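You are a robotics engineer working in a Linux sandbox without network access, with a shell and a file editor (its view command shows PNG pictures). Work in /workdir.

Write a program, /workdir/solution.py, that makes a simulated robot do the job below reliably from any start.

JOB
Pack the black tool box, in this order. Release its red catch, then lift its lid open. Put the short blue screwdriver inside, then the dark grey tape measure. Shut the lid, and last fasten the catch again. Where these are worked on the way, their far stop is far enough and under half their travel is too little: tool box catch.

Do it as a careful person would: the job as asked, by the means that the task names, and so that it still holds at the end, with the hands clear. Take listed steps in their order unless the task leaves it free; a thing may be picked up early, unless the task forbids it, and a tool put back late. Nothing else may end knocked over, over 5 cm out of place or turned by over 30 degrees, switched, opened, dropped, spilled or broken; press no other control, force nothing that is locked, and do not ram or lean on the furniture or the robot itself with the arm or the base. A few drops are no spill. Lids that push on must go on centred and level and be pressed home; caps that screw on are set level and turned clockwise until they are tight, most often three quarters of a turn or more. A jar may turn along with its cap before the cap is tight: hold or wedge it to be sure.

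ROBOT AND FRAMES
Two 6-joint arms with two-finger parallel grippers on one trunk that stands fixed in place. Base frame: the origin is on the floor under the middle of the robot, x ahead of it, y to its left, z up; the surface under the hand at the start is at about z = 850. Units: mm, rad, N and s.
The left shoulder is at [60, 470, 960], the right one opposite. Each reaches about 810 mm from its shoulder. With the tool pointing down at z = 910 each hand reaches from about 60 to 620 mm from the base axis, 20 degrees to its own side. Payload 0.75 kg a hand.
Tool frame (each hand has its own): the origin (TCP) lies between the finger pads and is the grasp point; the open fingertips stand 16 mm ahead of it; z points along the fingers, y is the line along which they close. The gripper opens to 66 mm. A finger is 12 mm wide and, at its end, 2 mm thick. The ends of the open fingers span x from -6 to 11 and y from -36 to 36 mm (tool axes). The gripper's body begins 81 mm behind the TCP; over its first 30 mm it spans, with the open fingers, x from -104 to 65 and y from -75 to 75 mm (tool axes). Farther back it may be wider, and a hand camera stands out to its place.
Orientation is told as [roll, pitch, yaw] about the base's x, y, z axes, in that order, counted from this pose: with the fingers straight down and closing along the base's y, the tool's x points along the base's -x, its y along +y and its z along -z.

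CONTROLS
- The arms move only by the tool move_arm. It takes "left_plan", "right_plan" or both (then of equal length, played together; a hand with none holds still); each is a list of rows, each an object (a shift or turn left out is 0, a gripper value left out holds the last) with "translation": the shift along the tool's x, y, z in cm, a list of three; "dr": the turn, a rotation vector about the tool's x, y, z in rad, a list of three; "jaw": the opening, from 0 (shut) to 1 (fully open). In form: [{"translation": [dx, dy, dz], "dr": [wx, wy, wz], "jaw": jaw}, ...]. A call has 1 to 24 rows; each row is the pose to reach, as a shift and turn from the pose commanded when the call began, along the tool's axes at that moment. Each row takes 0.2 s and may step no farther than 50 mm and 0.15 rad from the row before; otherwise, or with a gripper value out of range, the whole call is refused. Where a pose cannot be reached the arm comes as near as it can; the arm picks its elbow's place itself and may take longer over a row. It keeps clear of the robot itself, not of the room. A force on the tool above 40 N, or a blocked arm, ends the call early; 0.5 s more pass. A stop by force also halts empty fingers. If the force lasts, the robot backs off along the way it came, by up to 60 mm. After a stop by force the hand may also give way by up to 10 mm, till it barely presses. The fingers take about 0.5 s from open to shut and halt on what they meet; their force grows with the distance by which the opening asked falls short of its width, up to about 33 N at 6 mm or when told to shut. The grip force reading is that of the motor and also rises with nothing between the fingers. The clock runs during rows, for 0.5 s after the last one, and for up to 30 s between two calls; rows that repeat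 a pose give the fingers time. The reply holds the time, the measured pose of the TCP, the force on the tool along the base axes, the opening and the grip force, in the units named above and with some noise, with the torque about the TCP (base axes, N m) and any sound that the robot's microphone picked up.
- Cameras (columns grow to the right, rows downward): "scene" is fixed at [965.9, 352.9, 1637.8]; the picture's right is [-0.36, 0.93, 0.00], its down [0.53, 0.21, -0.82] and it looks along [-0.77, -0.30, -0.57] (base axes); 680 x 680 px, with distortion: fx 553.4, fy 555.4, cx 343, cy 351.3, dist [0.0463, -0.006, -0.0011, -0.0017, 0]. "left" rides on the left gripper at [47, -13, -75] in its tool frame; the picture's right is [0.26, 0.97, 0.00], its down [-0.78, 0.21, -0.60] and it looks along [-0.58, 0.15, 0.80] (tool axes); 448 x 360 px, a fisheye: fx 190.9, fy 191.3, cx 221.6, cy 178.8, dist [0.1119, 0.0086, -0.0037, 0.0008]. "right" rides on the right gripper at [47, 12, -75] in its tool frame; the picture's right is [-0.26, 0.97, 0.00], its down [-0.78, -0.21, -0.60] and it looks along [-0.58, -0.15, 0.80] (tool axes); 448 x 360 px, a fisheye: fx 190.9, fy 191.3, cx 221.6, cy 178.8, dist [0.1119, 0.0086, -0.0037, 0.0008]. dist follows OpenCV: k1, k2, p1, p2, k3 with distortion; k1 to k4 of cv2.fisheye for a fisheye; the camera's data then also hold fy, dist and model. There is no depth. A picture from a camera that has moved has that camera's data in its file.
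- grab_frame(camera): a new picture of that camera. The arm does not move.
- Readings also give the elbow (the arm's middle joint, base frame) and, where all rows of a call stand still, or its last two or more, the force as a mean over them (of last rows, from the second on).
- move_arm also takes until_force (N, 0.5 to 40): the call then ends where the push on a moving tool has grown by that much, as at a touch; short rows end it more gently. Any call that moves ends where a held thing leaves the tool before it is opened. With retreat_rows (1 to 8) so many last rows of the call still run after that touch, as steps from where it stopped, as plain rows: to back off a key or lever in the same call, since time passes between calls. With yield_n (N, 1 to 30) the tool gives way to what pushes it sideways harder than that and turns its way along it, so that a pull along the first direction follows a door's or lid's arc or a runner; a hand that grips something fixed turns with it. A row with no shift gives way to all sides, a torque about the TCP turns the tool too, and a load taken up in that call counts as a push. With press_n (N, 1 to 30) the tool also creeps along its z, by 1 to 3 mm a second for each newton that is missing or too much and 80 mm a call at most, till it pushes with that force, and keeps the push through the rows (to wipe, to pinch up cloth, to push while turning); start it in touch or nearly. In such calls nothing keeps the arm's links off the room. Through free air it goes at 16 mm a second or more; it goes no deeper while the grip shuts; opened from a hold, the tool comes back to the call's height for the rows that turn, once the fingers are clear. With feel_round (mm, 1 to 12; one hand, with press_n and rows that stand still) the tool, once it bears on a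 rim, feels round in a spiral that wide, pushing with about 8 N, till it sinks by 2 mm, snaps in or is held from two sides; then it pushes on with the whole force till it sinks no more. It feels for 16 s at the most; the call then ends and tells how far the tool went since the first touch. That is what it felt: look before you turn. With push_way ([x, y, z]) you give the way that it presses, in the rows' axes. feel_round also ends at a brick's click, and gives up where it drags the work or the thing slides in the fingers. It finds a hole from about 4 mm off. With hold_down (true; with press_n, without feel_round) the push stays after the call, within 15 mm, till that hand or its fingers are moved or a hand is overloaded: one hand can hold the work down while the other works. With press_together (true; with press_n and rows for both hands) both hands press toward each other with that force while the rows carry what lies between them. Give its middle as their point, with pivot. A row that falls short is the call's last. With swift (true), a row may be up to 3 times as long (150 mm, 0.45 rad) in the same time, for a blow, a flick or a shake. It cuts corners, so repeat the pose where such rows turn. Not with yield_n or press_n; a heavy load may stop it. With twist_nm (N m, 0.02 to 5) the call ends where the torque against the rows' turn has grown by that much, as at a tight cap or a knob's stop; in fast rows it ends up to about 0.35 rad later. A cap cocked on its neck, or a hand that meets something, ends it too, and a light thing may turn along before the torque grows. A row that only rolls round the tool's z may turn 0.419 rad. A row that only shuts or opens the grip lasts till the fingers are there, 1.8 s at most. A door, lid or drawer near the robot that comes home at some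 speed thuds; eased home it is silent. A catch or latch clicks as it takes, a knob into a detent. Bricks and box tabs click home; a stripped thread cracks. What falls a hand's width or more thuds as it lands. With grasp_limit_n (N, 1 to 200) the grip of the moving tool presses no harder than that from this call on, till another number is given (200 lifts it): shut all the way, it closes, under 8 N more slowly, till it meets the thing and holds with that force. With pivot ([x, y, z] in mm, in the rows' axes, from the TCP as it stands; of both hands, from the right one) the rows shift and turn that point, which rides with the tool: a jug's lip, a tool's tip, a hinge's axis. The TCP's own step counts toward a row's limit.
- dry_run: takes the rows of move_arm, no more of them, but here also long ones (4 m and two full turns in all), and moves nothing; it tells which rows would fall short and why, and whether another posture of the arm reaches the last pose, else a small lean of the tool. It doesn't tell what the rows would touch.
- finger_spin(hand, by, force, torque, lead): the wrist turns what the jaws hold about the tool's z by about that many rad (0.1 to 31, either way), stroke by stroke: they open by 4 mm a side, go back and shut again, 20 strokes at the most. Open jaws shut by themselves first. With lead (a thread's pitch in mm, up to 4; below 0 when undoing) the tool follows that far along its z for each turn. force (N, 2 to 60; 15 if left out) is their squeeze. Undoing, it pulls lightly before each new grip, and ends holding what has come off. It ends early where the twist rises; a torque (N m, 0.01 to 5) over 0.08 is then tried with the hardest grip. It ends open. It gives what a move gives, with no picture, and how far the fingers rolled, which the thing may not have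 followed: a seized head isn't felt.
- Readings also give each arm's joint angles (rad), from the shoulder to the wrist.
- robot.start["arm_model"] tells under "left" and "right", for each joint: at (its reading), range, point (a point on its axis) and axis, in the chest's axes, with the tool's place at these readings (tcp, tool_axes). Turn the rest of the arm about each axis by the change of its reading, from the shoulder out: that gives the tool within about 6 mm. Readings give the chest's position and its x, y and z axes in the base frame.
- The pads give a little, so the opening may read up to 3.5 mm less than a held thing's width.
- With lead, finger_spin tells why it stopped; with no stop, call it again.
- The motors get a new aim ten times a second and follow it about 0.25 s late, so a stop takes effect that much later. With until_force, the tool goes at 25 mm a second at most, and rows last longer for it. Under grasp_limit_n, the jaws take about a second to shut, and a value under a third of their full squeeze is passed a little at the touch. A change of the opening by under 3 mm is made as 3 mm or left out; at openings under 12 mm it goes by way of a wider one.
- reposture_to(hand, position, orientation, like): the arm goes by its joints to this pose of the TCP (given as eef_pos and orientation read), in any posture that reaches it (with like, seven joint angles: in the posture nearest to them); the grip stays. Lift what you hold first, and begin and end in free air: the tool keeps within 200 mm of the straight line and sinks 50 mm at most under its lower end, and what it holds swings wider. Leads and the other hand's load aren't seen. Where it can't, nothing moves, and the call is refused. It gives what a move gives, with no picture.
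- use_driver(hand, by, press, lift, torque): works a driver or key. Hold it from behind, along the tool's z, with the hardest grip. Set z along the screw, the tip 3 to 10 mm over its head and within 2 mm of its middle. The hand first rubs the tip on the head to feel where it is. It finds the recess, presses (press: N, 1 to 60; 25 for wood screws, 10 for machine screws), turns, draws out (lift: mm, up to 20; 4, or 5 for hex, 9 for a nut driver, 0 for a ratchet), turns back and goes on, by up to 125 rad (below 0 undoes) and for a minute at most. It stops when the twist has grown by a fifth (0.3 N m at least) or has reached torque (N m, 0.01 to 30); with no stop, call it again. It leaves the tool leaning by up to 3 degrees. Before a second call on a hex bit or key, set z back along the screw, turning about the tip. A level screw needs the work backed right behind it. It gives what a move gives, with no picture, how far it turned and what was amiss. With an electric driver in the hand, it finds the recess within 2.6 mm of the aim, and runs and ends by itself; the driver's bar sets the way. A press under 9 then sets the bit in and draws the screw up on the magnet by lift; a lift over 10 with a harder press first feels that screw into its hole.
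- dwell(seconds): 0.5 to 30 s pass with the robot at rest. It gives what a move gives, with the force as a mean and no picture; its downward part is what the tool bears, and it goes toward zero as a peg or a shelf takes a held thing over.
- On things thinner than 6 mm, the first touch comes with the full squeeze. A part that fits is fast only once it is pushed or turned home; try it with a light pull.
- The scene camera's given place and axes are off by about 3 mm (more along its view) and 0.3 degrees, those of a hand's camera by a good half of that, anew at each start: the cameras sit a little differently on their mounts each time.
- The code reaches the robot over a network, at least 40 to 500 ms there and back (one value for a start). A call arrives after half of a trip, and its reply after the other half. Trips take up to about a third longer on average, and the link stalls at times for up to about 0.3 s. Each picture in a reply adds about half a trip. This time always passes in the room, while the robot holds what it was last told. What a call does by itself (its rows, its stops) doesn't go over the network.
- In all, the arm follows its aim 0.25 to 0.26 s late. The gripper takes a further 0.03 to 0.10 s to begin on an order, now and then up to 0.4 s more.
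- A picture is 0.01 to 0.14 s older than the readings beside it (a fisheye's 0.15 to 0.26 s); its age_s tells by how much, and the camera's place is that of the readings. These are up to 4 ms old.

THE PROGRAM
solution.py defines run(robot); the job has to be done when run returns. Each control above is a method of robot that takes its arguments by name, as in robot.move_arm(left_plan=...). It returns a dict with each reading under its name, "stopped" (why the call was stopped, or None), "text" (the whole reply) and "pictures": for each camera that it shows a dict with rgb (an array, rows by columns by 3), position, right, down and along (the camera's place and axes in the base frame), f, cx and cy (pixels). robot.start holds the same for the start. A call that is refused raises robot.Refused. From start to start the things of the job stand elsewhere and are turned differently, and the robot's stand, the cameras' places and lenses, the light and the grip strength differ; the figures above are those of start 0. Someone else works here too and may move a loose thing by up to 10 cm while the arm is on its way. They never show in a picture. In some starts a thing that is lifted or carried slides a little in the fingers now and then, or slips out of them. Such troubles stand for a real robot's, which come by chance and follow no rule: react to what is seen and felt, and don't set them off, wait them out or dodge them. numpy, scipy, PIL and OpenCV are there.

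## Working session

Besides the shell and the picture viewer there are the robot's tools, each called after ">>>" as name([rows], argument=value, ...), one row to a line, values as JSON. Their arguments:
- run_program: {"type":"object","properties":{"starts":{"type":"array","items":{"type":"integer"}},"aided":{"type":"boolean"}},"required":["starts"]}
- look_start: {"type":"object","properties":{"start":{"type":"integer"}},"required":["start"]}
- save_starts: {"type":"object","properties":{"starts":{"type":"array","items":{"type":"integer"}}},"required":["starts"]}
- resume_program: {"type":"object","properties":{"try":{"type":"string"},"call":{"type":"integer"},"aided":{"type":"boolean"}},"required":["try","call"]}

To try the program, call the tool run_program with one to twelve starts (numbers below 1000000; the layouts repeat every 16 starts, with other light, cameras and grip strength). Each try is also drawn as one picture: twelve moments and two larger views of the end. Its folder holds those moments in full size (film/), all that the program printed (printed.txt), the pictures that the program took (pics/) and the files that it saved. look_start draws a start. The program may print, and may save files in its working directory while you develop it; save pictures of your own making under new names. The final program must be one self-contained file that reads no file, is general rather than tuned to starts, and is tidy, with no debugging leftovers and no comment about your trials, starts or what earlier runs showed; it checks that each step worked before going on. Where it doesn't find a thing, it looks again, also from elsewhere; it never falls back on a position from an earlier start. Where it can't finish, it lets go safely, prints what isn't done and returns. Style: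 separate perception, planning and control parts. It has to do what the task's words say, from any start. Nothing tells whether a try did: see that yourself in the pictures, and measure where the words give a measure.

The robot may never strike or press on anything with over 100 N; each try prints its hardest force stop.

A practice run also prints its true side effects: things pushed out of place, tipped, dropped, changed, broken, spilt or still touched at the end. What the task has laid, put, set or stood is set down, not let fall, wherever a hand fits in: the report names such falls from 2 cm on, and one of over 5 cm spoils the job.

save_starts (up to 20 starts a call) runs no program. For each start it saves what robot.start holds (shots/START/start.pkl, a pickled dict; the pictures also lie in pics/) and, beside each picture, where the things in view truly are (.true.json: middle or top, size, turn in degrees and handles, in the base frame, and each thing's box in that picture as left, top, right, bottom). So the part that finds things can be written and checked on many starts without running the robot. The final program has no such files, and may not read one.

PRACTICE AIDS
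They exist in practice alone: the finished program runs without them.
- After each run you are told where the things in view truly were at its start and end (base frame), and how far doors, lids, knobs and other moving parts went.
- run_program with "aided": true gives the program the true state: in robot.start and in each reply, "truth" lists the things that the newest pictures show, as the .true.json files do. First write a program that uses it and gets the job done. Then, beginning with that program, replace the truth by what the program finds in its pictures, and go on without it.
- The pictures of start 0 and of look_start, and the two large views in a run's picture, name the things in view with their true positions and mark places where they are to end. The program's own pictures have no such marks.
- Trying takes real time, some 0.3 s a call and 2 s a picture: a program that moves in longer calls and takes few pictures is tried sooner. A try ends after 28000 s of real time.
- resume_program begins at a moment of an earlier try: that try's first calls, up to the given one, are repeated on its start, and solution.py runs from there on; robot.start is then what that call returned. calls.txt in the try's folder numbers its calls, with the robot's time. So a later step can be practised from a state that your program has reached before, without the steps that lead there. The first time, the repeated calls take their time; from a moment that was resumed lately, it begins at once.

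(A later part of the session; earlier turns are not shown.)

```bash
cd /workdir/dev && cat p3a_planning.py p3b_strokes.py p4_control.py
```

```text
# ======================================================================================
# Planning: what the arms can reach, and ways between postures
# ======================================================================================

FULL_GAP = 66.0
MAST = Block([-250, -45, BENCH_Z], [-150, 55, 1700])
BENCH = Block([-500, -1500, 0], [1500, 1500, BENCH_Z])
BENCH_THINGS = Block([180, -1500, 0], [1500, 1500, BENCH_Z + 45])
BOX_AREA = Block([150, -380, BENCH_Z], [650, 380, BENCH_Z + 200])
BACK_CORNERS = [Block([690, side * 330, BENCH_Z], [1200, side * 1200, 1500]) for side in (1, -1)]


def hand_blocks(hand, frame=np.eye(4)):
    """The gripper's body in the tool frame: rail, motor, bracket, fisheye and wrist."""
    y = -12 if hand == "left" else 12
    return [Block(low, high, frame) for low, high in (
        ([-35, -76, -107], [30, 76, -80]), ([-60, -22, -142], [20, 22, -107]), ([-112, -24, -146], [-58, 24, -100]),
        ([30, y - 11, -98], [65, y + 11, -74]), ([-42, -42, -215], [42, 42, -142]))]


def surface_points(block, spacing=18):
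    grid = np.stack(np.meshgrid(*[np.linspace(-h, h, int(2 * h / spacing) + 2) for h in block.half]), -1).reshape(-1, 3)
    return place(block.frame, grid[np.isclose(np.abs(grid), block.half).any(1)])


BODY_POINTS = {hand: np.vstack([surface_points(block) for block in hand_blocks(hand)]) for hand in HANDS}


# Balls that cover the arm: share of the way from the elbow to the shoulder and to the wrist, side offset, radius.
LINK_BALLS = np.array([(t, 0, 0, 35) for t in (0.3, 0.4, 0.5, 0.6)] + [(0.2, 0, 0, 45), (0, -0.17, 0, 50)]
                      + [(0, t, side, 21) for t in (-0.08, 0, 0.08, 0.16) for side in (-31, 0, 31)]
                      + [(0, t, 0, 23) for t in np.arange(0.24, 0.67, 0.06)]
                      + [(0, t, 0, 43) for t in (0.75, 0.87)] + [(0, 1, 0, 34)])


def finger_points(gap):
    rings = np.concatenate([finger_outline(gap, side).reshape(-1, 4, 3) for side in (1, -1)], 1)
    return np.concatenate([np.linspace(a, b, 4) for a, b in zip(rings, rings[1:])]).reshape(-1, 3)


def arm_blocks(kinematics, q):
    """An arm at rest, as an obstacle for the other."""
    elbow, wrist, tool = kinematics.links(q)
    blocks = hand_blocks(kinematics.hand, tool) + [Block([-25, -60, -80], [30, 60, 16], tool),
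                                                   Block([-75, -75, -110], [75, 75, 30], shift(kinematics.shoulder))]
    for a, b in ((kinematics.shoulder, elbow), (elbow, wrist)):
        frame = pose(aimed(b - a, np.cross(b - a, Z) + 1e-6 * X), a)
        blocks.append(Block([-50, -40, -60], [50, 40, np.linalg.norm(b - a) + 20], frame))
    return blocks


def box_obstacles(box, lid, floor=True):
    """The box's walls and floor, and its lid with the handle."""
    top = box @ lid_turn(lid)
    r, end = HANDLE_RADIUS, HANDLE_HALF_LENGTH + HANDLE_RADIUS
    return box_walls(box) + [box_block(0, BOX_WALL, box)] * floor + [
        box_block(BOX_RIM, BOX_TOP, top), Block([-r, -end, BOX_TOP], [r, end, HANDLE_Z + r], top)]


def catch_obstacle(box):
    return Block([BOX_HALF_DEPTH, -60, 75], [TAB_HIGH[0], 16, BOX_TOP], box)


Station = namedtuple("Station", "poses cost obstacles")
Stroke = namedtuple("Stroke", "cost hand postures")


class Planner:
    """Tests postures of one arm and finds clear ways between them. Postures are true joint angles."""

    def __init__(self, kinematics, world):
        self.kinematics, self.world, self.hand = kinematics, world, kinematics.hand

    def ease(self, q):
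        """The least angle left to a joint's stop, a straight elbow or a straight wrist; below 0 is out of reach."""
        read = q - self.world.offsets(self.hand)
        low = np.maximum(self.kinematics.low + rad(3), rad([-150, -90, 28, -160, 16, -180]))
        high = np.minimum(self.kinematics.high - rad(3), rad([150, 90, 160, 160, 180, 180]))
        return np.nan_to_num(np.minimum(read - low, high - read).min(-1), nan=-np.pi)

    def clearance(self, q, obstacles, gap=FULL_GAP, load=()):
        """The room left round the arm in each posture. gap None leaves the fingers out;
        load holds points of a carried thing, in the tool frame."""
        elbow, wrist, tool = self.kinematics.links(np.atleast_2d(q))
        own = np.vstack([BODY_POINTS[self.hand], np.reshape(load, (-1, 3))] + ([] if gap is None else [finger_points(gap)]))
        across = unit(np.cross(Z, wrist - self.kinematics.shoulder))
        upper, fore, sideways, radius = LINK_BALLS.T[:, :, None]
        balls = (elbow[:, None] + upper * (self.kinematics.shoulder - elbow)[:, None]
                 + fore * (wrist - elbow)[:, None] + sideways * across[:, None])
        points = own @ np.swapaxes(tool[:, :3, :3], 1, 2) + tool[:, None, :3, 3]
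        middles, reach = points.mean(1), np.linalg.norm(own - own.mean(0), axis=1).max()
        room = np.min([(block.distance(balls) - radius.T).min(1) for block in obstacles], 0)
        for block in sorted(obstacles, key=lambda block: block.distance(middles[0])):
            near = (block.distance(middles) - reach < room) & (room > -20)
            if near.any():
                room[near] = np.minimum(room[near], block.distance(points[near]).min(1))
        return room

    def strain(self, q, obstacles, gap=FULL_GAP, load=(), room=14.0):
        """A cost for each posture that grows near the arm's limits, as the elbow straightens, and near obstacles."""
        ease = self.ease(q)
        cost = 3 * np.maximum(1 - ease / rad(20), 0) ** 2 + (np.maximum(rad(85) - q[:, 2], 0) / rad(30)) ** 2
        reached = ease > 0
        if reached.any():
            tight = np.maximum(1 - self.clearance(q[reached], obstacles, gap, load) / room, 0)
            cost[reached] += np.where(tight < 0.8, 8 * tight ** 2, np.inf)
        return np.where(reached, cost, np.inf)

    def stroke(self, stations, gap=FULL_GAP, load=(), room=14.0, near=None, stiffness=1.0):
        """Picks one tool pose at each station so that the whole is cheap and smooth,
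        beginning near a posture if one is given."""
        chains, totals = np.reshape([] if near is None else near, (1, -1 if near is not None else 0, 6)), np.zeros(1)
        for station in stations:
            q = self.kinematics.posture(station.poses)
            cost = station.cost + self.strain(q, station.obstacles, gap, load, room)
            q, cost = q[np.isfinite(cost)], cost[np.isfinite(cost)]
            if len(q) == 0:
                return Stroke(np.inf, self.hand, None)
            steps = np.zeros((1, len(q)))
            if chains.shape[1]:
                steps = (((q - chains[:, -1, None]) / rad(12)) ** 2).sum(-1) * (stiffness if station is stations[0] else 1)
            best = (totals[:, None] + steps).argmin(0)
            totals = totals[best] + steps[best, np.arange(len(q))] + cost
            chains = np.concatenate([chains[best], q[:, None]], 1)
        return Stroke(totals.min() / len(stations), self.hand, chains[totals.argmin(), -len(stations):])

    def way(self, start, goal, obstacles, gap=FULL_GAP, load=()):
        """Postures from start to goal with good room round the arm, or as much as the two ends have."""
        ends = self.clearance([start, goal], obstacles, gap, load)
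        tips = self.kinematics.tool([start, goal])[:, :3, 3]
        for room, slack in ((30, 3), (15, 6)):
            def clear(a, b):
                q = np.linspace(a, b, int(np.abs((b - a) * [600, 600, 400, 250, 250, 150]).max() / 15) + 2)
                from_ends = np.linalg.norm(self.kinematics.tool(q)[:, None, :3, 3] - tips, axis=2)
                need = np.minimum(room, (ends - slack + 0.15 * np.maximum(from_ends - 30, 0)).min(1))
                return all((self.clearance(q[k::4], obstacles, gap, load) >= need[k::4]).all()
                           for k in range(min(4, len(q))))

            route = [start, goal] if clear(start, goal) else self._search(start, goal, clear)
            if route:
                return self._tightened(route, clear)[1:]
        raise Trouble(f"no clear way for the {self.hand} arm")

    def _search(self, start, goal, clear):
        """Grows a tree of clear moves from either end until the two can be joined."""
        rng, trees = np.random.default_rng(0), ([[start]], [[goal]])
        for attempt in range(400):
            mine, theirs = trees[attempt % 2], trees[1 - attempt % 2]
            branch = mine[rng.integers(len(mine))]
            step = rng.normal(size=6) * rad([18, 14, 16, 18, 18, 18]) + rad([0, -8, -6, 0, 4, 0])
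            via = branch[-1] + rng.uniform(0.3, 1) * (step + rng.uniform(0, 0.4) * (theirs[0][0] - branch[-1]))
            if self.ease(via) > 0 and clear(via, branch[-1]):
                mine.append(branch + [via])
                for twig in sorted(theirs, key=lambda b: np.abs(b[-1] - via).sum())[:2]:
                    if clear(via, twig[-1]):
                        route = mine[-1] + twig[::-1]
                        return route[::-1] if attempt % 2 else route
        return None

    @staticmethod
    def _tightened(route, clear):
        """Drops the corners of a way that aren't needed and draws the others in."""
        for _ in range(4):
            for k in range(len(route) - 2, 0, -1):
                before, after = route[k - 1], route[k + 1]
                nearer = 0.7 * route[k] + 0.15 * (before + after)
                if clear(before, after):
                    del route[k]
                elif clear(before, nearer) and clear(nearer, after):
                    route[k] = nearer
        return route


# ======================================================================================
# Planning: strokes on the catch and the lid
# ======================================================================================

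CATCH_GAP, HANDLE_GAP, FORK_GAP, FINGER_TIP = 44.0, 40.0, 56.0, 16.0
HANDOVER, LID_SAG = rad(25), 10.0
SIGHTING_POSES = [([0, 260, 290], [0, 0, -60]), ([-110, 60, 260], [0, 0, -30]), ([-130, 30, 230], [-30, -20, 0]),
                  ([-60, 290, 260], [-20, 0, -70]), ([60, 320, 220], [-30, 0, -100])]
GRIP_PLAY, RELEASE_PLAY, HIGH_HOVER, LOW_HOVER = 22.0, 14.0, 120.0, 55.0


def choices(*ranges):
    """Every combination of the values, as one flat array for each range."""
    return [grid.ravel() for grid in np.meshgrid(*ranges, indexing="ij")]


def catch_stations(box, start, end, obstacles):
    """One finger's inner face sweeps the tab from one angle to another and a little beyond.

    The hand slants toward the side that the tab swings to, and leans away from the box.
    """
    slant, lean, flip = choices(rad(np.arange(20, 61, 5)), rad(np.arange(-4, 57, 4)), [0, np.pi])
    axes = turn(X, slant) @ turn(Y, lean + np.pi) @ turn(Z, flip)
    cost = ((slant - rad(42)) / rad(20)) ** 2 + ((lean - rad(25)) / rad(30)) ** 2
    way = np.sign(end - start)
    to_tip = axes[:, :, 2] * FINGER_TIP + turn(X, slant) @ Y * way * CATCH_GAP / 2

    def station(angle, off, back=0.0):
        skew = np.clip(way * (slant - angle), 0, 1)
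        z = 119 - 7 * np.minimum(skew / rad(20), 1)
        y = (TAB_HIGH if way > 0 else TAB_LOW)[1] + way * (off + np.minimum((TAB_HIGH[2] - z) * np.tan(skew), 18))
        tip = place(catch_turn(angle), np.stack([np.full_like(y, 125), y, z], 1))
        return Station(box @ pose(axes, tip - to_tip - back * axes[:, :, 2]), cost, obstacles)

    return ([station(start, 10, 35), station(start, 10)] + [station(angle, 0) for angle in np.linspace(start, end, 6)]
            + [station(end, -5), station(end, 8), station(end, 8, 35)])


def end_of(box, hand):
    """The sign of the box's y at the end that is nearer to a hand."""
    return np.sign(box[1, 1]) * side_of(hand)


def lid_stations(box, grips, cost, angles, fixtures, back):
    """The hand comes up to the lid, goes round with it, and draws back."""
    def station(angle, back=0.0):
        obstacles = fixtures + box_obstacles(box, angle)[:-1]
        return Station(box @ lid_turn(angle) @ grips @ shift(0, 0, -back), cost, obstacles)

    steps = np.linspace(*angles, int(abs(angles[1] - angles[0]) / rad(11)) + 2)
    return [station(steps[0], back)] + [station(angle) for angle in steps] + [station(steps[-1], back)]


def handle_stations(box, hand, angles, fixtures):
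    """The fingers pinch the handle's bar, which may roll between them as the lid swings."""
    end = end_of(box, hand)
    roll, lean, flip = choices(rad(np.arange(-50, 31, 10)), rad(np.arange(0, 51, 10)), [np.pi / 2, -np.pi / 2])
    grips = pose(turn(-Y, roll) @ turn(-X, end * lean + np.pi) @ turn(Z, flip), [0, end * 20, HANDLE_Z])
    cost = ((roll + rad(15)) / rad(40)) ** 2 + (lean / rad(70)) ** 2
    return lid_stations(box, grips, cost, angles, fixtures, 50)


def handle_angle(tool):
    """The lid's angle when its handle is in the tool. The height tells it even if the box has slid."""
    back, up = -LID_HINGE[0], HANDLE_Z - LID_HINGE[2]
    height = tool[2, 3] - BENCH_Z - LID_HINGE[2]
    return max(np.arcsin(min(height / np.hypot(back, up), 1)) - np.arctan2(up, back), 0)


def fork_stations(box, hand, angles, fixtures):
    """The open fingers lie over and under the lid's edge near a front corner, and it rests on one of them."""
    end = end_of(box, hand)
    swivel, tilt, flip = choices(rad(np.arange(-30, 91, 10)), rad([-14, -7, 0, 7, 14]), [np.pi / 2, -np.pi / 2])
    axes = turn(Z, -end * swivel) @ turn(X, end * np.pi / 2 + tilt) @ turn(Z, flip + np.pi / 2)
    grips = pose(axes, [55, end * 155, (BOX_RIM + BOX_TOP) / 2]) @ shift(0, 0, -33)
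    cost = (tilt / rad(12)) ** 2 + (swivel / rad(90)) ** 2
    return lid_stations(box, grips, cost, angles, fixtures, 65)


def look_station(point, distance, obstacles):
    """The hand points at a spot from above."""
    bearing, tilt, yaw = choices(rad(np.arange(0, 360, 45)), rad([0, 12, 25]), rad(np.arange(0, 360, 30)))
    poses = pose(turn(Z, bearing) @ turn(Y, tilt) @ turn(Z, yaw - bearing) @ DOWN, point) @ shift(0, 0, -distance)
    return Station(poses, (tilt / rad(20)) ** 2, obstacles)


def open_gap(shape):
    return min(shape.width + GRIP_PLAY, FULL_GAP)


def pick_stations(grip, obstacles):
    """Along the fingers to a grip, and then straight up."""
    poses = [grip @ shift(0, 0, -back) for back in (HIGH_HOVER, LOW_HOVER, 0)] + [shift(0, 0, 70) @ grip]
    return [Station(T[None], 0, obstacles) for T in poses]


def stow_stations(box, hand, grip, obstacles):
    """Straight down into the hand's own half of the open box, till the thing it holds meets the floor."""
    yaw, x, y = choices(rad(np.arange(0, 360, 15)), [-30, -10, 10, 30, 50], [60, 90, 120, 150])
    spots = box @ pose(turn(Z, yaw), np.stack([x, end_of(box, hand) * y, 0 * x], 1)) @ grip
    return [Station(shift(0, 0, z) @ spots, ((y - 105) / 80) ** 2, obstacles) for z in (BOX_RIM + 40, 80, BOX_WALL + 2)]


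def bounding_block(shape, frame):
    points = shape_points(shape)
    return Block(points.min(0), points.max(0), frame)


def load_points(shape, grip):
    """A held thing's surface in the tool frame."""
    return surface_points(bounding_block(shape, inverse(grip)), 25)


def in_box(box, sighting):
    x, y, _ = place(inverse(box), sighting.frame[:3, 3])
    return abs(x) < BOX_HALF_DEPTH and abs(y) < BOX_HALF_LENGTH


# ======================================================================================
# Control
# ======================================================================================

class Arm:
    """Moves one arm along true postures, making up for its joint offsets, sag and friction."""

    ROWS, ROW_MM, ROW_RAD = 24, 46.0, 0.138

    def __init__(self, link, kinematics, world):
        self.link, self.kinematics, self.world, self.hand = link, kinematics, world, kinematics.hand
        self.heading = np.zeros(6)
        self.anchor()

    def anchor(self):
        """Reckons the commanded pose afresh from the readings; the arm has to hang free."""
        self.command = self.kinematics.tool(self.read_q + self._lead(self.read_q))

    @property
    def read_q(self):
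        return self.kinematics.read(self.link.reply)

    @property
    def q(self):
        return self.read_q + self.world.offsets(self.hand)

    @property
    def tool(self):
        return self.kinematics.tool(self.q)

    @property
    def gap(self):
        return self.link.reply[self.hand + "_finger_gap"]

    def view(self, screens):
        picture = self.link.picture(self.hand)
        return View(self.hand, picture, screens, self.kinematics.tool(self.read_q), self.read_q, self.gap)

    def blocks(self):
        return arm_blocks(self.kinematics, self.q)

    def _lead(self, q):
        """How far the command has to lead the joints at this posture, going the way they head."""
        wrist = self.kinematics.links(q)[1] - self.kinematics.shoulder
        lever = np.hypot(wrist[0], wrist[1]) / 500
        sag = np.array([0, 0.35 - 1.75 * lever, -0.25, 0, -0.25, 0])
        friction = np.array([0.15, 0.15 + 0.85 * lever, 0.35, 0.15, 0.2, 0.15])
        return rad(sag + friction * self.heading)

    def _head(self, step):
        self.heading = np.clip(self.heading + step / rad(0.3), -1, 1)

    def _paced(self, postures, speed):
        """The way through the postures, one posture a row, easing in and out."""
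        q = np.vstack([np.linspace(a, b, 12)[:-1] for a, b in zip(postures, postures[1:])] + [postures[-1]])
        tools = self.kinematics.tool(q)
        mm = np.linalg.norm(np.diff(tools[:, :3, 3], axis=0), axis=1)
        angle = np.linalg.norm(rotvec(np.swapaxes(tools[:-1, :3, :3], 1, 2) @ tools[1:, :3, :3]), axis=1)
        done = np.r_[0, np.cumsum(np.max([mm, 300 * angle, 200 * np.abs(np.diff(q, axis=0)).max(1)], 0) + 1e-9)]
        pace = np.ones(int(done[-1] / speed) + 2)
        pace[[0, -1]] = 0.5
        at = np.cumsum(pace) / pace.sum() * done[-1]
        return np.transpose([np.interp(at, done, column) for column in q.T])

    def _aims(self, route):
        """The commands that take the tool through a row of postures."""
        before, aims = self.read_q, []
        for q in route - self.world.offsets(self.hand):
            self._head(q - before)
            aims.append(self.kinematics.tool(q + self._lead(q)))
            before = q
        return aims + aims[-1:]

    def follow(self, postures, speed=36.0, gap=None, rise=0.0):
        """Goes through the postures at speed mm a row, aiming rise mm higher for a load. Joint friction can pass
        for a force, so it goes on after such a stop as long as it gains way. False if it doesn't get through."""
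        route = self._paced(np.vstack([self.q, *postures]), speed)
        for attempt in range(3):
            if self._play(shift(0, 0, rise) @ self._aims(route), gap):
                return True
            done = np.abs(route - self.q).sum(1).argmin()
            if "force" not in (self.link.reply["stopped"] or "") or (attempt and done < 2):
                break
            route = route[done:]
        return False

    def nudge(self, up):
        """Raises the command by some mm, or lowers it."""
        self._play([shift(0, 0, up * share) @ self.command for share in (0.3, 0.7, 1, 1)])

    def settle(self, goal, within=2.0, tries=4):
        """Trims the command until the arm rests in the posture; gives the distance left at the tool."""
        target = self.kinematics.tool(goal)
        for _ in range(tries):
            distance, angle = apart(self.tool, target)
            if distance < within and angle < rad(1.5):
                break
            step, before = np.clip(goal - self.q, -0.04, 0.04), self._lead(self.read_q)
            self._head(np.where(np.abs(step) > rad(0.15), 2 * step, 0))
            q = self.kinematics.posture(self.command) + step + 0.8 * (self._lead(self.read_q) - before)
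            if np.isnan(q).any() or not self._play([self.kinematics.tool(q)] * 2):
                break
        return apart(self.tool, target)[0]

    def push_home(self, goal):
        """Trims toward a posture that lies just beyond a stop, for as long as the hand still gains way."""
        left = self.settle(goal, tries=0)
        for _ in range(3):
            before, left = left, self.settle(goal, tries=1)
            if before - left < 2:
                break

    def set_gap(self, gap):
        self._play([self.command] * 4, gap)

    def _play(self, aims, gap=None):
        """Sends the commands as rows. False if the arm stopped or fell short."""
        poses = [self.command]
        for aim in aims:
            distance, angle = apart(poses[-1], aim)
            poses += line(poses[-1], aim, 25) if distance > self.ROW_MM or angle > self.ROW_RAD else [aim]
        for part in np.array_split(poses[1:], -(-(len(poses) - 1) // self.ROWS)):
            jaw = {} if gap is None else {"jaw": float(np.clip(gap / FULL_GAP, 0, 1))}
            rows = [{"translation": (step[:3, 3] / 10).tolist(), "dr": rotvec(step[:3, :3]).tolist(), **jaw}
                    for step in inverse(self.command) @ part]
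            reply = self.link.call("move_arm", **{self.hand + "_plan": rows})
            self.command = part[-1]
            if reply["stopped"]:
                self.heading, self.command = np.zeros(6), self.kinematics.tool(self.read_q)
                return False
            if "out of reach" in reply["text"]:
                self.anchor()
                return False
        return True


class Link:
    """The line to the robot; keeps the newest readings."""

    def __init__(self, robot):
        self.robot, self.reply = robot, robot.start

    def call(self, name, **arguments):
        try:
            self.reply = getattr(self.robot, name)(**arguments)
        except self.robot.Refused as refusal:
            raise Trouble(f"the robot refused a move: {refusal}") from None
        return self.reply

    def picture(self, camera):
        return self.robot.grab_frame(camera=camera)["pictures"][camera]
```

```bash
cd /workdir/dev && cat p5_rig.py p6_job.py
```

```text
class Rig:
    """Both arms and the cameras, with what is known of the scene."""

    def __init__(self, robot):
        self.link = Link(robot)
        kinematics = {hand: Kinematics(hand, robot.start) for hand in HANDS}
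        self.world = World(kinematics)
        self.arms = {hand: Arm(self.link, kinematics[hand], self.world) for hand in HANDS}
        self.planners = {hand: Planner(kinematics[hand], self.world) for hand in HANDS}
        self.box_found = False

    def fixtures(self, hand):
        """What a hand has to keep clear of, the bench and the box aside."""
        return [MAST, *BACK_CORNERS, *self.arms[other(hand)].blocks()]

    def obstacles(self, hand, low=False):
        """What a hand has to keep clear of on its way; low lets it go among the things on the bench."""
        box = self.world.box()
        of_box = box_obstacles(box, self.world.lid) + [catch_obstacle(box)] if self.box_found else [BOX_AREA]
        return self.fixtures(hand) + of_box + [BENCH] + [BENCH_THINGS] * (not low)

    def travel(self, hand, goal, gap=None, load=(), low=False):
        """Takes an arm to a posture by a clear way."""
        arm = self.arms[hand]
        if not arm.follow(self.planners[hand].way(arm.q, goal, self.obstacles(hand, low), load=load), gap=gap):
            raise Trouble(f"the {hand} arm was stopped on its way")
        arm.anchor()

    def park(self, hand, swing=0.0):
        """Holds a hand high at its own side."""
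        arm = self.arms[hand]
        goal = rad([side_of(hand) * swing, -17, 83, 0, 114, 0])
        if np.abs(goal - arm.q).max() > rad(6):
            self.travel(hand, goal)

    def withdraw(self, hand):
        """Draws a hand back along its fingers, as far as the arm allows."""
        arm = self.arms[hand]
        postures = arm.kinematics.posture(np.array([arm.tool @ shift(0, 0, -back) for back in range(10, 71, 10)]))
        postures = postures[np.cumprod(self.planners[hand].ease(postures) > -rad(2)) > 0]
        if len(postures):
            arm.follow(postures, 12)

    def stand_clear(self):
        """Frees both hands from whatever they are at and parks them, as far as that can be done."""
        for hand, arm in self.arms.items():
            try:
                if self.planners[hand].clearance(arm.q, self.obstacles(hand))[0] < 15:
                    arm.set_gap(max(arm.gap, HANDLE_GAP))
                    self.withdraw(hand)
                self.park(hand)
            except Trouble as trouble:
                print(f"While standing clear: {trouble}.")

    def scene_view(self):
        return View("scene", self.link.picture("scene"), [block for arm in self.arms.values() for block in arm.blocks()])

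    def hand_view(self, hand):
        return self.arms[hand].view(self.arms[other(hand)].blocks())

    def align(self, view, with_tab=True):
        """Refines the box's place and the arm's offsets by a hand's view; False if the box isn't as expected."""
        self.world.loosen(World.OFFSETS[view.name], rad(0.25))
        for most_surprise in (4, 6):
            fit = self.world.fit([view], with_tab)
            if fit and fit.share > 0.68 and fit.surprise < most_surprise:
                self.world.accept(fit)
                return True
            self.box_nudged(10)
        return False

    def look_down(self, hand, point, distance):
        """A hand's view of a spot on the bench; None if the arm can't get there."""
        station = look_station([*point[:2], BENCH_Z], distance, self.obstacles(hand))
        stroke = self.planners[hand].stroke([station], room=40, near=self.arms[hand].q, stiffness=0.03)
        if stroke.postures is None:
            return None
        self.travel(hand, stroke.postures[0], gap=FULL_GAP)
        return self.hand_view(hand)

    def overviews(self):
        """Views in which to search for the box, each from another place or with the arms elsewhere."""
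        for swing in (0, 50):
            for hand in HANDS:
                self.park(hand, swing)
            yield self.scene_view()
        for hand in HANDS:
            for x in (230, 480):
                view = self.look_down(hand, [x, 0], 330)
                if view:
                    yield view
            self.park(hand)

    def find_box(self, lids):
        """Finds the box afresh, with its lid at one of the given angles, and has each hand sight it."""
        world = self.world
        if self.box_found:
            world.loosen(World.CATCH_ANGLE, rad(10))
        for view in self.overviews():
            fits = []
            for lid in lids:
                world.assume(World.LID_ANGLE, lid, 1e-4)
                fits.append(world.find_box(view))
            fit = max(filter(None, fits), key=lambda fit: fit.score, default=None)
            if fit and fit.share > 0.6 and fit.score > 35:
                world.accept(fit)
                self.box_found = True
                if all(self._sight_box(hand) for hand in HANDS):
                    return
        raise Trouble("the tool box can't be found")

    def _sight_box(self, hand):
        """Looks at the box in several postures, which shows how far the arm's readings are off."""
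        self.park(other(hand))
        box, side, good = self.world.box(), side_of(hand), 0
        frame = box @ pose(turn(Z, 0 if box[0, 0] > 0 else np.pi))
        for (x, y, z), (roll, pitch, yaw) in SIGHTING_POSES:
            axes = Rotation.from_euler("xyz", [side * roll, pitch, side * yaw], degrees=True).as_matrix() @ DOWN
            q = self.arms[hand].kinematics.posture(frame @ pose(axes, [x, side * y, z]))
            if good < 3 and np.isfinite(self.planners[hand].strain(q[None], self.obstacles(hand), room=100)[0]):
                self.travel(hand, q, gap=FULL_GAP)
                good += self.align(self.hand_view(hand))
        self.park(hand)
        return good > 0

    def take_up(self, hand, stations, gap):
        """Begins a stroke: goes to its first station, sights the box from there, and enters the second.

        stations is called for the stations as the newest estimate has them. Gives the postures from the second on.
        """
        arm, near = self.arms[hand], None
        for looks in range(4):
            stroke = self.planners[hand].stroke(stations(), gap, near=near)
            if stroke.postures is None:
                raise Trouble(f"the {hand} arm can't reach its work")
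            if looks and apart(arm.tool, arm.kinematics.tool(stroke.postures[0]))[0] < 25:
                if arm.follow(stroke.postures[:2], 12) and arm.settle(stroke.postures[1]) < 6:
                    return stroke.postures[1:]
                break
            near = stroke.postures[0]
            self.travel(hand, near, gap)
            if not self.align(self.hand_view(hand)):
                raise Trouble("the box doesn't look as expected")
        raise Trouble(f"the {hand} hand didn't get to its place")

    def box_nudged(self, by=2.5):
        """The box may have slid by some mm."""
        self.world.loosen(World.BOX, [by, by, 0, by / BOX_HALF_LENGTH])


# ======================================================================================
# The job
# ======================================================================================

class CatchWork:
    """Releases and fastens the catch."""

    def __init__(self, rig):
        self.rig, self.world = rig, rig.world

    def turn_to(self, goal):
        """Pushes the catch to one of its stops, until a picture shows it there."""
        self._measure()
        for tolerance in rad([6, 6, 12]):
            if abs(self.world.catch - goal) > rad(6):
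                self._measure(self._push(goal))
            if abs(self.world.catch - goal) < tolerance:
                return
        raise Trouble("the catch doesn't reach its stop")

    def _push(self, goal):
        rig = self.rig
        start = np.clip(self.world.catch + rad(-10 if goal else 10), 0, CATCH_STOP)

        def stations(hand):
            box = self.world.box()
            return catch_stations(box, start, goal, [MAST, BENCH, *BACK_CORNERS, *box_obstacles(box, 0)])

        hand = min(HANDS, key=lambda hand: rig.planners[hand].stroke(stations(hand), CATCH_GAP).cost)
        rig.park(other(hand))
        arm, postures = rig.arms[hand], rig.take_up(hand, lambda: stations(hand), CATCH_GAP)
        if arm.follow(postures[1:-2], 7):
            arm.push_home(postures[-3])
            arm.follow(postures[-2:], 12)
        else:
            rig.withdraw(hand)
        rig.box_nudged()
        return hand

    def _views(self, hand):
        """Views of the catch: from a hand that is at it, from each hand above it, and from the scene camera."""
        if hand:
            yield self.rig.hand_view(hand)
        spot = place(self.world.box(), [BOX_HALF_DEPTH + 70, 0, 0])
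        for looker in HANDS[::-1] if hand == "right" or (not hand and spot[1] < 0) else HANDS:
            self.rig.park(other(looker))
            yield self.rig.look_down(looker, spot, 260)
        self.rig.park(looker)
        yield self.rig.scene_view()

    def _measure(self, hand=None):
        for view in filter(None, self._views(hand)):
            if view.name in HANDS and not self.rig.align(view, with_tab=False):
                raise Trouble("the box doesn't look as expected")
            angle = catch_angle(self.world, view)
            if angle is not None:
                self.world.assume(World.CATCH_ANGLE, np.clip(angle, 0, CATCH_STOP), rad(3))
                return
        raise Trouble("the catch isn't to be seen")


class LidWork:
    """Opens and shuts the lid, which falls when let go. The handle is out of reach on much of its way,
    so one hand works the lowest part by the handle and the other carries the lid's edge through the rest."""

    def __init__(self, rig):
        self.rig, self.world = rig, rig.world

    def open(self):
        if self.world.lid > LID_STOP / 2:
            return
        lifter, carrier = self._share()
        self.rig.park(carrier)
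        lift = self._take_handle(lifter, HANDOVER)
        try:
            self._raise_handle(lifter, lift[1:])
            swing = self._take_edge(carrier, LID_STOP)
        except Trouble:
            self.rig.withdraw(carrier)
            self._lower_handle(lifter, lift[-2::-1])
            raise
        self.rig.arms[carrier].nudge(2 * LID_SAG)
        self._let_go(lifter)
        self.rig.park(lifter)
        self._swing_edge(carrier, swing[1:-1])
        self.rig.arms[carrier].follow(swing[-1:], 15)
        self._confirm(carrier, LID_STOP)

    def shut(self):
        if self.world.lid < LID_STOP / 2:
            return
        lifter, carrier = self._share()
        self.rig.park(lifter)
        swing = self._take_edge(carrier, HANDOVER + rad(3))
        self._swing_edge(carrier, swing[1:-1])
        self.world.assume(World.LID_ANGLE, HANDOVER - rad(3), rad(3))
        try:
            lower = self._take_handle(lifter, 0)
        except Trouble:
            self.rig.withdraw(lifter)
            self.rig.park(lifter)
            self._swing_edge(carrier, swing[-2::-1])
            self.world.assume(World.LID_ANGLE, LID_STOP, rad(1))
            raise
        self.rig.arms[lifter].nudge(1.5 * LID_SAG)
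        self.rig.arms[carrier].follow(swing[-1:], 15)
        self._lower_handle(lifter, lower[1:])
        self._confirm(lifter, 0)

    def _share(self):
        """The hand for the handle and the hand for the edge."""
        box, fixtures, planners = self.world.box(), [MAST, BENCH_THINGS, *BACK_CORNERS], self.rig.planners

        def cost(lifter):
            lift = planners[lifter].stroke(handle_stations(box, lifter, (0, HANDOVER), fixtures), HANDLE_GAP)
            carry = planners[other(lifter)].stroke(fork_stations(box, other(lifter), (HANDOVER, LID_STOP), fixtures), FORK_GAP)
            return lift.cost + carry.cost

        lifter = min(HANDS, key=cost)
        return lifter, other(lifter)

    def _take_edge(self, hand, goal):
        fixtures = self.rig.fixtures(hand) + [BENCH]
        return self.rig.take_up(hand, lambda: fork_stations(self.world.box(), hand, (self.world.lid, goal), fixtures), FORK_GAP)

    def _swing_edge(self, hand, postures):
        arm = self.rig.arms[hand]
        if not arm.follow(postures, 12):
            raise Trouble("the lid doesn't follow")
        arm.settle(postures[-1], within=5, tries=2)
        self.rig.box_nudged()

    def _take_handle(self, hand, goal):
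        fixtures, arm = self.rig.fixtures(hand), self.rig.arms[hand]
        postures = self.rig.take_up(hand, lambda: handle_stations(self.world.box(), hand, (self.world.lid, goal), fixtures), HANDLE_GAP)
        arm.set_gap(0)
        self._check_handle(hand)
        return postures[:-1]

    def _check_handle(self, hand):
        if not HANDLE_RADIUS < self.rig.arms[hand].gap < 3 * HANDLE_RADIUS:
            self.rig.arms[hand].set_gap(HANDLE_GAP)
            raise Trouble("the handle isn't between the fingers")

    def _raise_handle(self, hand, postures):
        """Lifts the handle until the other hand's finger fits under the lid."""
        arm = self.rig.arms[hand]
        arm.follow(postures, 7, rise=LID_SAG)
        for _ in range(3):
            if handle_angle(arm.tool) < HANDOVER - rad(5):
                arm.nudge(LID_SAG)
        self.world.assume(World.LID_ANGLE, handle_angle(arm.tool), rad(3))
        self.rig.box_nudged(5)
        self._check_handle(hand)
        if self.world.lid < HANDOVER - rad(10):
            raise Trouble("the lid doesn't come up")

    def _lower_handle(self, hand, postures):
        arm = self.rig.arms[hand]
        arm.follow(postures, 4, rise=LID_SAG / 2)
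        arm.nudge(-LID_SAG)
        self.world.assume(World.LID_ANGLE, 0, 1e-4)
        self.rig.box_nudged(5)
        self._let_go(hand)

    def _let_go(self, hand):
        self.rig.arms[hand].set_gap(HANDLE_GAP)
        self.rig.withdraw(hand)

    def _confirm(self, hand, angle):
        self.world.assume(World.LID_ANGLE, angle, 1e-4)
        if not self.rig.align(self.rig.hand_view(hand)):
            raise Trouble("the lid isn't where it should be")


Held = namedtuple("Held", "hand shape hold lift")


class Stowing:
    """Finds a loose thing, picks it up and sets it down in the open box."""

    def __init__(self, rig):
        self.rig, self.world = rig, rig.world
        self.stowed = []

    def stow(self, item):
        """Goes on until a picture shows the thing in the box; one that slipped is found and taken again."""
        sighting, was_set_down = self._find(item), False
        for _ in range(8):
            inside = in_box(self.world.box(), sighting)
            choice = None if inside and was_set_down else self._choose_grip(item, sighting)
            if choice is None and inside:
                self.stowed.append(bounding_block(sighting.shape, sighting.frame))
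                return
            if choice is None:
                raise Trouble(f"the {item.name} lies where no hand can grip it")
            hand, held = choice[0], self._pick(item, sighting, *choice)
            was_set_down = held is not None and self._put(held)
            sighting = self._find(item, self.rig.hand_view(hand), self.rig.arms[hand].tool[:3, 3])
        raise Trouble(f"the {item.name} doesn't stay in the hand")

    def _views(self, item, last_place):
        """Views of where the thing was last, of the bench round the box, and into the box."""
        box = self.world.box()
        for hand in (item.hand, other(item.hand)):
            self.rig.park(other(hand))
            end = place(box, [0, end_of(box, hand) * BOX_HALF_LENGTH, 0])
            beside = [end + [x, side_of(hand) * y, 0] for x, y in
                      ((0, 150), (140, 120), (-110, 120), (50, 330), (0, -100), (210, -100), (-160, -100))]
            for point in ([] if last_place is None else [last_place]) + beside:
                yield self.rig.look_down(hand, point, 270)
            self.rig.park(hand)
            yield self.rig.scene_view()

    def _find(self, item, first_view=None, last_place=None):
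        for view in filter(None, chain([first_view], self._views(item, last_place))):
            for sighting in sightings(self.world, view, item):
                return sighting
        raise Trouble(f"the {item.name} can't be found")

    def _surroundings(self, hand):
        obstacles = box_obstacles(self.world.box(), self.world.lid, floor=False)
        return obstacles + [catch_obstacle(self.world.box())] + self.rig.fixtures(hand) + self.stowed

    def _stow_stroke(self, hand, shape, hold, stiffness=0.02):
        stations = stow_stations(self.world.box(), hand, hold, self._surroundings(hand))
        return self.rig.planners[hand].stroke(stations, shape.width + RELEASE_PLAY, load_points(shape, hold), room=30,
                                              near=self.rig.arms[hand].q, stiffness=stiffness)

    def _pick_stroke(self, hand, sighting, grip):
        stations = pick_stations(sighting.frame @ grip.pick, self._surroundings(hand))
        return self.rig.planners[hand].stroke(stations, open_gap(sighting.shape), room=14)

    def _choose_grip(self, item, sighting):
        """The hand and the grip that serve best both for picking up and for setting down; None if there is none."""
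        shape = sighting.shape
        for hand in (item.hand, other(item.hand)):
            self.rig.park(other(hand))
            costs = [grip.cost + self._pick_stroke(hand, sighting, grip).cost for grip in shape.grips]
            best, least = None, np.inf
            for k in np.argsort(costs)[:10]:
                if costs[k] + 2 < least:
                    total = costs[k] + self._stow_stroke(hand, shape, shape.grips[k].hold).cost
                    best, least = (k, total) if total < least else (best, least)
            if best is not None:
                return hand, shape.grips[best]
        return None

    def _close_in(self, item, sighting, hand, grip):
        """Comes down on the thing in stages and looks at each. Gives the postures that pick it up,
        or None if it isn't where it was."""
        for stage in (0, 1, 1, 1):
            postures = self._pick_stroke(hand, sighting, grip).postures
            if postures is None:
                return None
            self.rig.travel(hand, postures[stage], open_gap(sighting.shape), low=True)
            seen = seen_again(sightings(self.world, self.rig.hand_view(hand), item), sighting)
            if seen is None:
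                return None
            if stage == 1 and apart(seen.frame, sighting.frame)[0] < 8 and seen.visible > 0.8:
                newest = self._pick_stroke(hand, seen, grip).postures
                return postures if newest is None else newest
            sighting = seen
        return None

    def _pick(self, item, sighting, hand, grip):
        """Grips and lifts the thing; None if it got away."""
        arm, postures = self.rig.arms[hand], self._close_in(item, sighting, hand, grip)
        if postures is None:
            return None
        held = Held(hand, sighting.shape, grip.hold, postures[2:])
        if arm.follow(postures[1:3], 12):
            arm.settle(postures[2], tries=3)
            arm.set_gap(0)
            if self._holds(held):
                arm.follow(postures[3:], 15)
                if self._holds(held):
                    return held
        arm.set_gap(open_gap(held.shape))
        self.rig.withdraw(hand)
        return None

    def _holds(self, held):
        return abs(self.rig.arms[held.hand].gap - held.shape.width) < 11

    def _put(self, held):
        """Carries the thing over the rim and lets go of it on the box's floor. False if it slipped on the way.
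        If it can't be got in, it is set down where it was."""
        try:
            for _ in range(3):
                postures = self._over_box(held)
                if not self._holds(held) or self._lower(held, postures):
                    return self._release(held, postures)
                self.rig.arms[held.hand].follow(postures[:1], 20)
                self.rig.box_nudged(5)
            raise Trouble("something is in the way in the box")
        except Trouble:
            if not self._holds(held):
                return self._release(held, [])
            self._carry(held, held.lift[1])
            self._lower(held, held.lift[::-1])
            self._release(held, held.lift[::-1])
            raise

    def _carry(self, held, goal):
        self.rig.travel(held.hand, goal, load=load_points(held.shape, held.hold), low=True)

    def _over_box(self, held):
        """Brings the thing over its spot, sighting the box from there. Gives the postures of the way down."""
        arm = self.rig.arms[held.hand]
        for looks in range(4):
            postures = self._stow_stroke(held.hand, held.shape, held.hold, stiffness=1 if looks else 0.02).postures
            if postures is None:
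                break
            if looks and apart(arm.tool, arm.kinematics.tool(postures[0]))[0] < 25:
                return postures
            self._carry(held, postures[0])
            if not self.rig.align(self.rig.hand_view(held.hand)):
                raise Trouble("the box doesn't look as expected")
        raise Trouble("no room is found in the box")

    def _lower(self, held, postures):
        """Lowers the thing through the postures. False if it is held up on the way."""
        arm = self.rig.arms[held.hand]
        arm.follow(postures, 12)
        goal = arm.kinematics.tool(postures[-1])[2, 3]
        if 3 < arm.tool[2, 3] - goal:
            arm.nudge(-8)
        return arm.tool[2, 3] - goal < 12 or not self._holds(held)

    def _release(self, held, postures):
        """Opens the fingers and goes back up the way that led down. False if the thing had slipped before."""
        arm, was_held = self.rig.arms[held.hand], self._holds(held)
        arm.set_gap(held.shape.width + RELEASE_PLAY)
        if len(postures):
            arm.follow(postures[-2::-1] if was_held else postures[:1], 20)
        return was_held


def accomplish(rig, name, step):
    """Does one step. After a trouble the hands come clear and the box is found afresh before another go."""
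    for attempt in range(4):
        try:
            if attempt:
                rig.stand_clear()
                rig.find_box((0, LID_STOP))
            step()
            return True
        except Trouble as trouble:
            print(f"While trying to {name}: {trouble}.")
    return False


def run(robot):
    rig = Rig(robot)
    catch, lid, stowing = CatchWork(rig), LidWork(rig), Stowing(rig)

    def pack(item):
        lid.open()
        stowing.stow(item)

    steps = [("find the tool box", lambda: rig.box_found or rig.find_box((0,))),
             ("release the catch", lambda: catch.turn_to(CATCH_STOP)),
             ("open the lid", lid.open),
             ("put the screwdriver in", lambda: pack(screwdriver())),
             ("put the tape measure in", lambda: pack(tape_measure())),
             ("shut the lid", lid.shut),
             ("fasten the catch", lambda: catch.turn_to(0))]
    while steps and accomplish(rig, *steps[0]):
        del steps[0]
    rig.stand_clear()
    print("Not done: " + ", ".join(name for name, _ in steps) + "." if steps else "The tool box is packed and fastened.")
```

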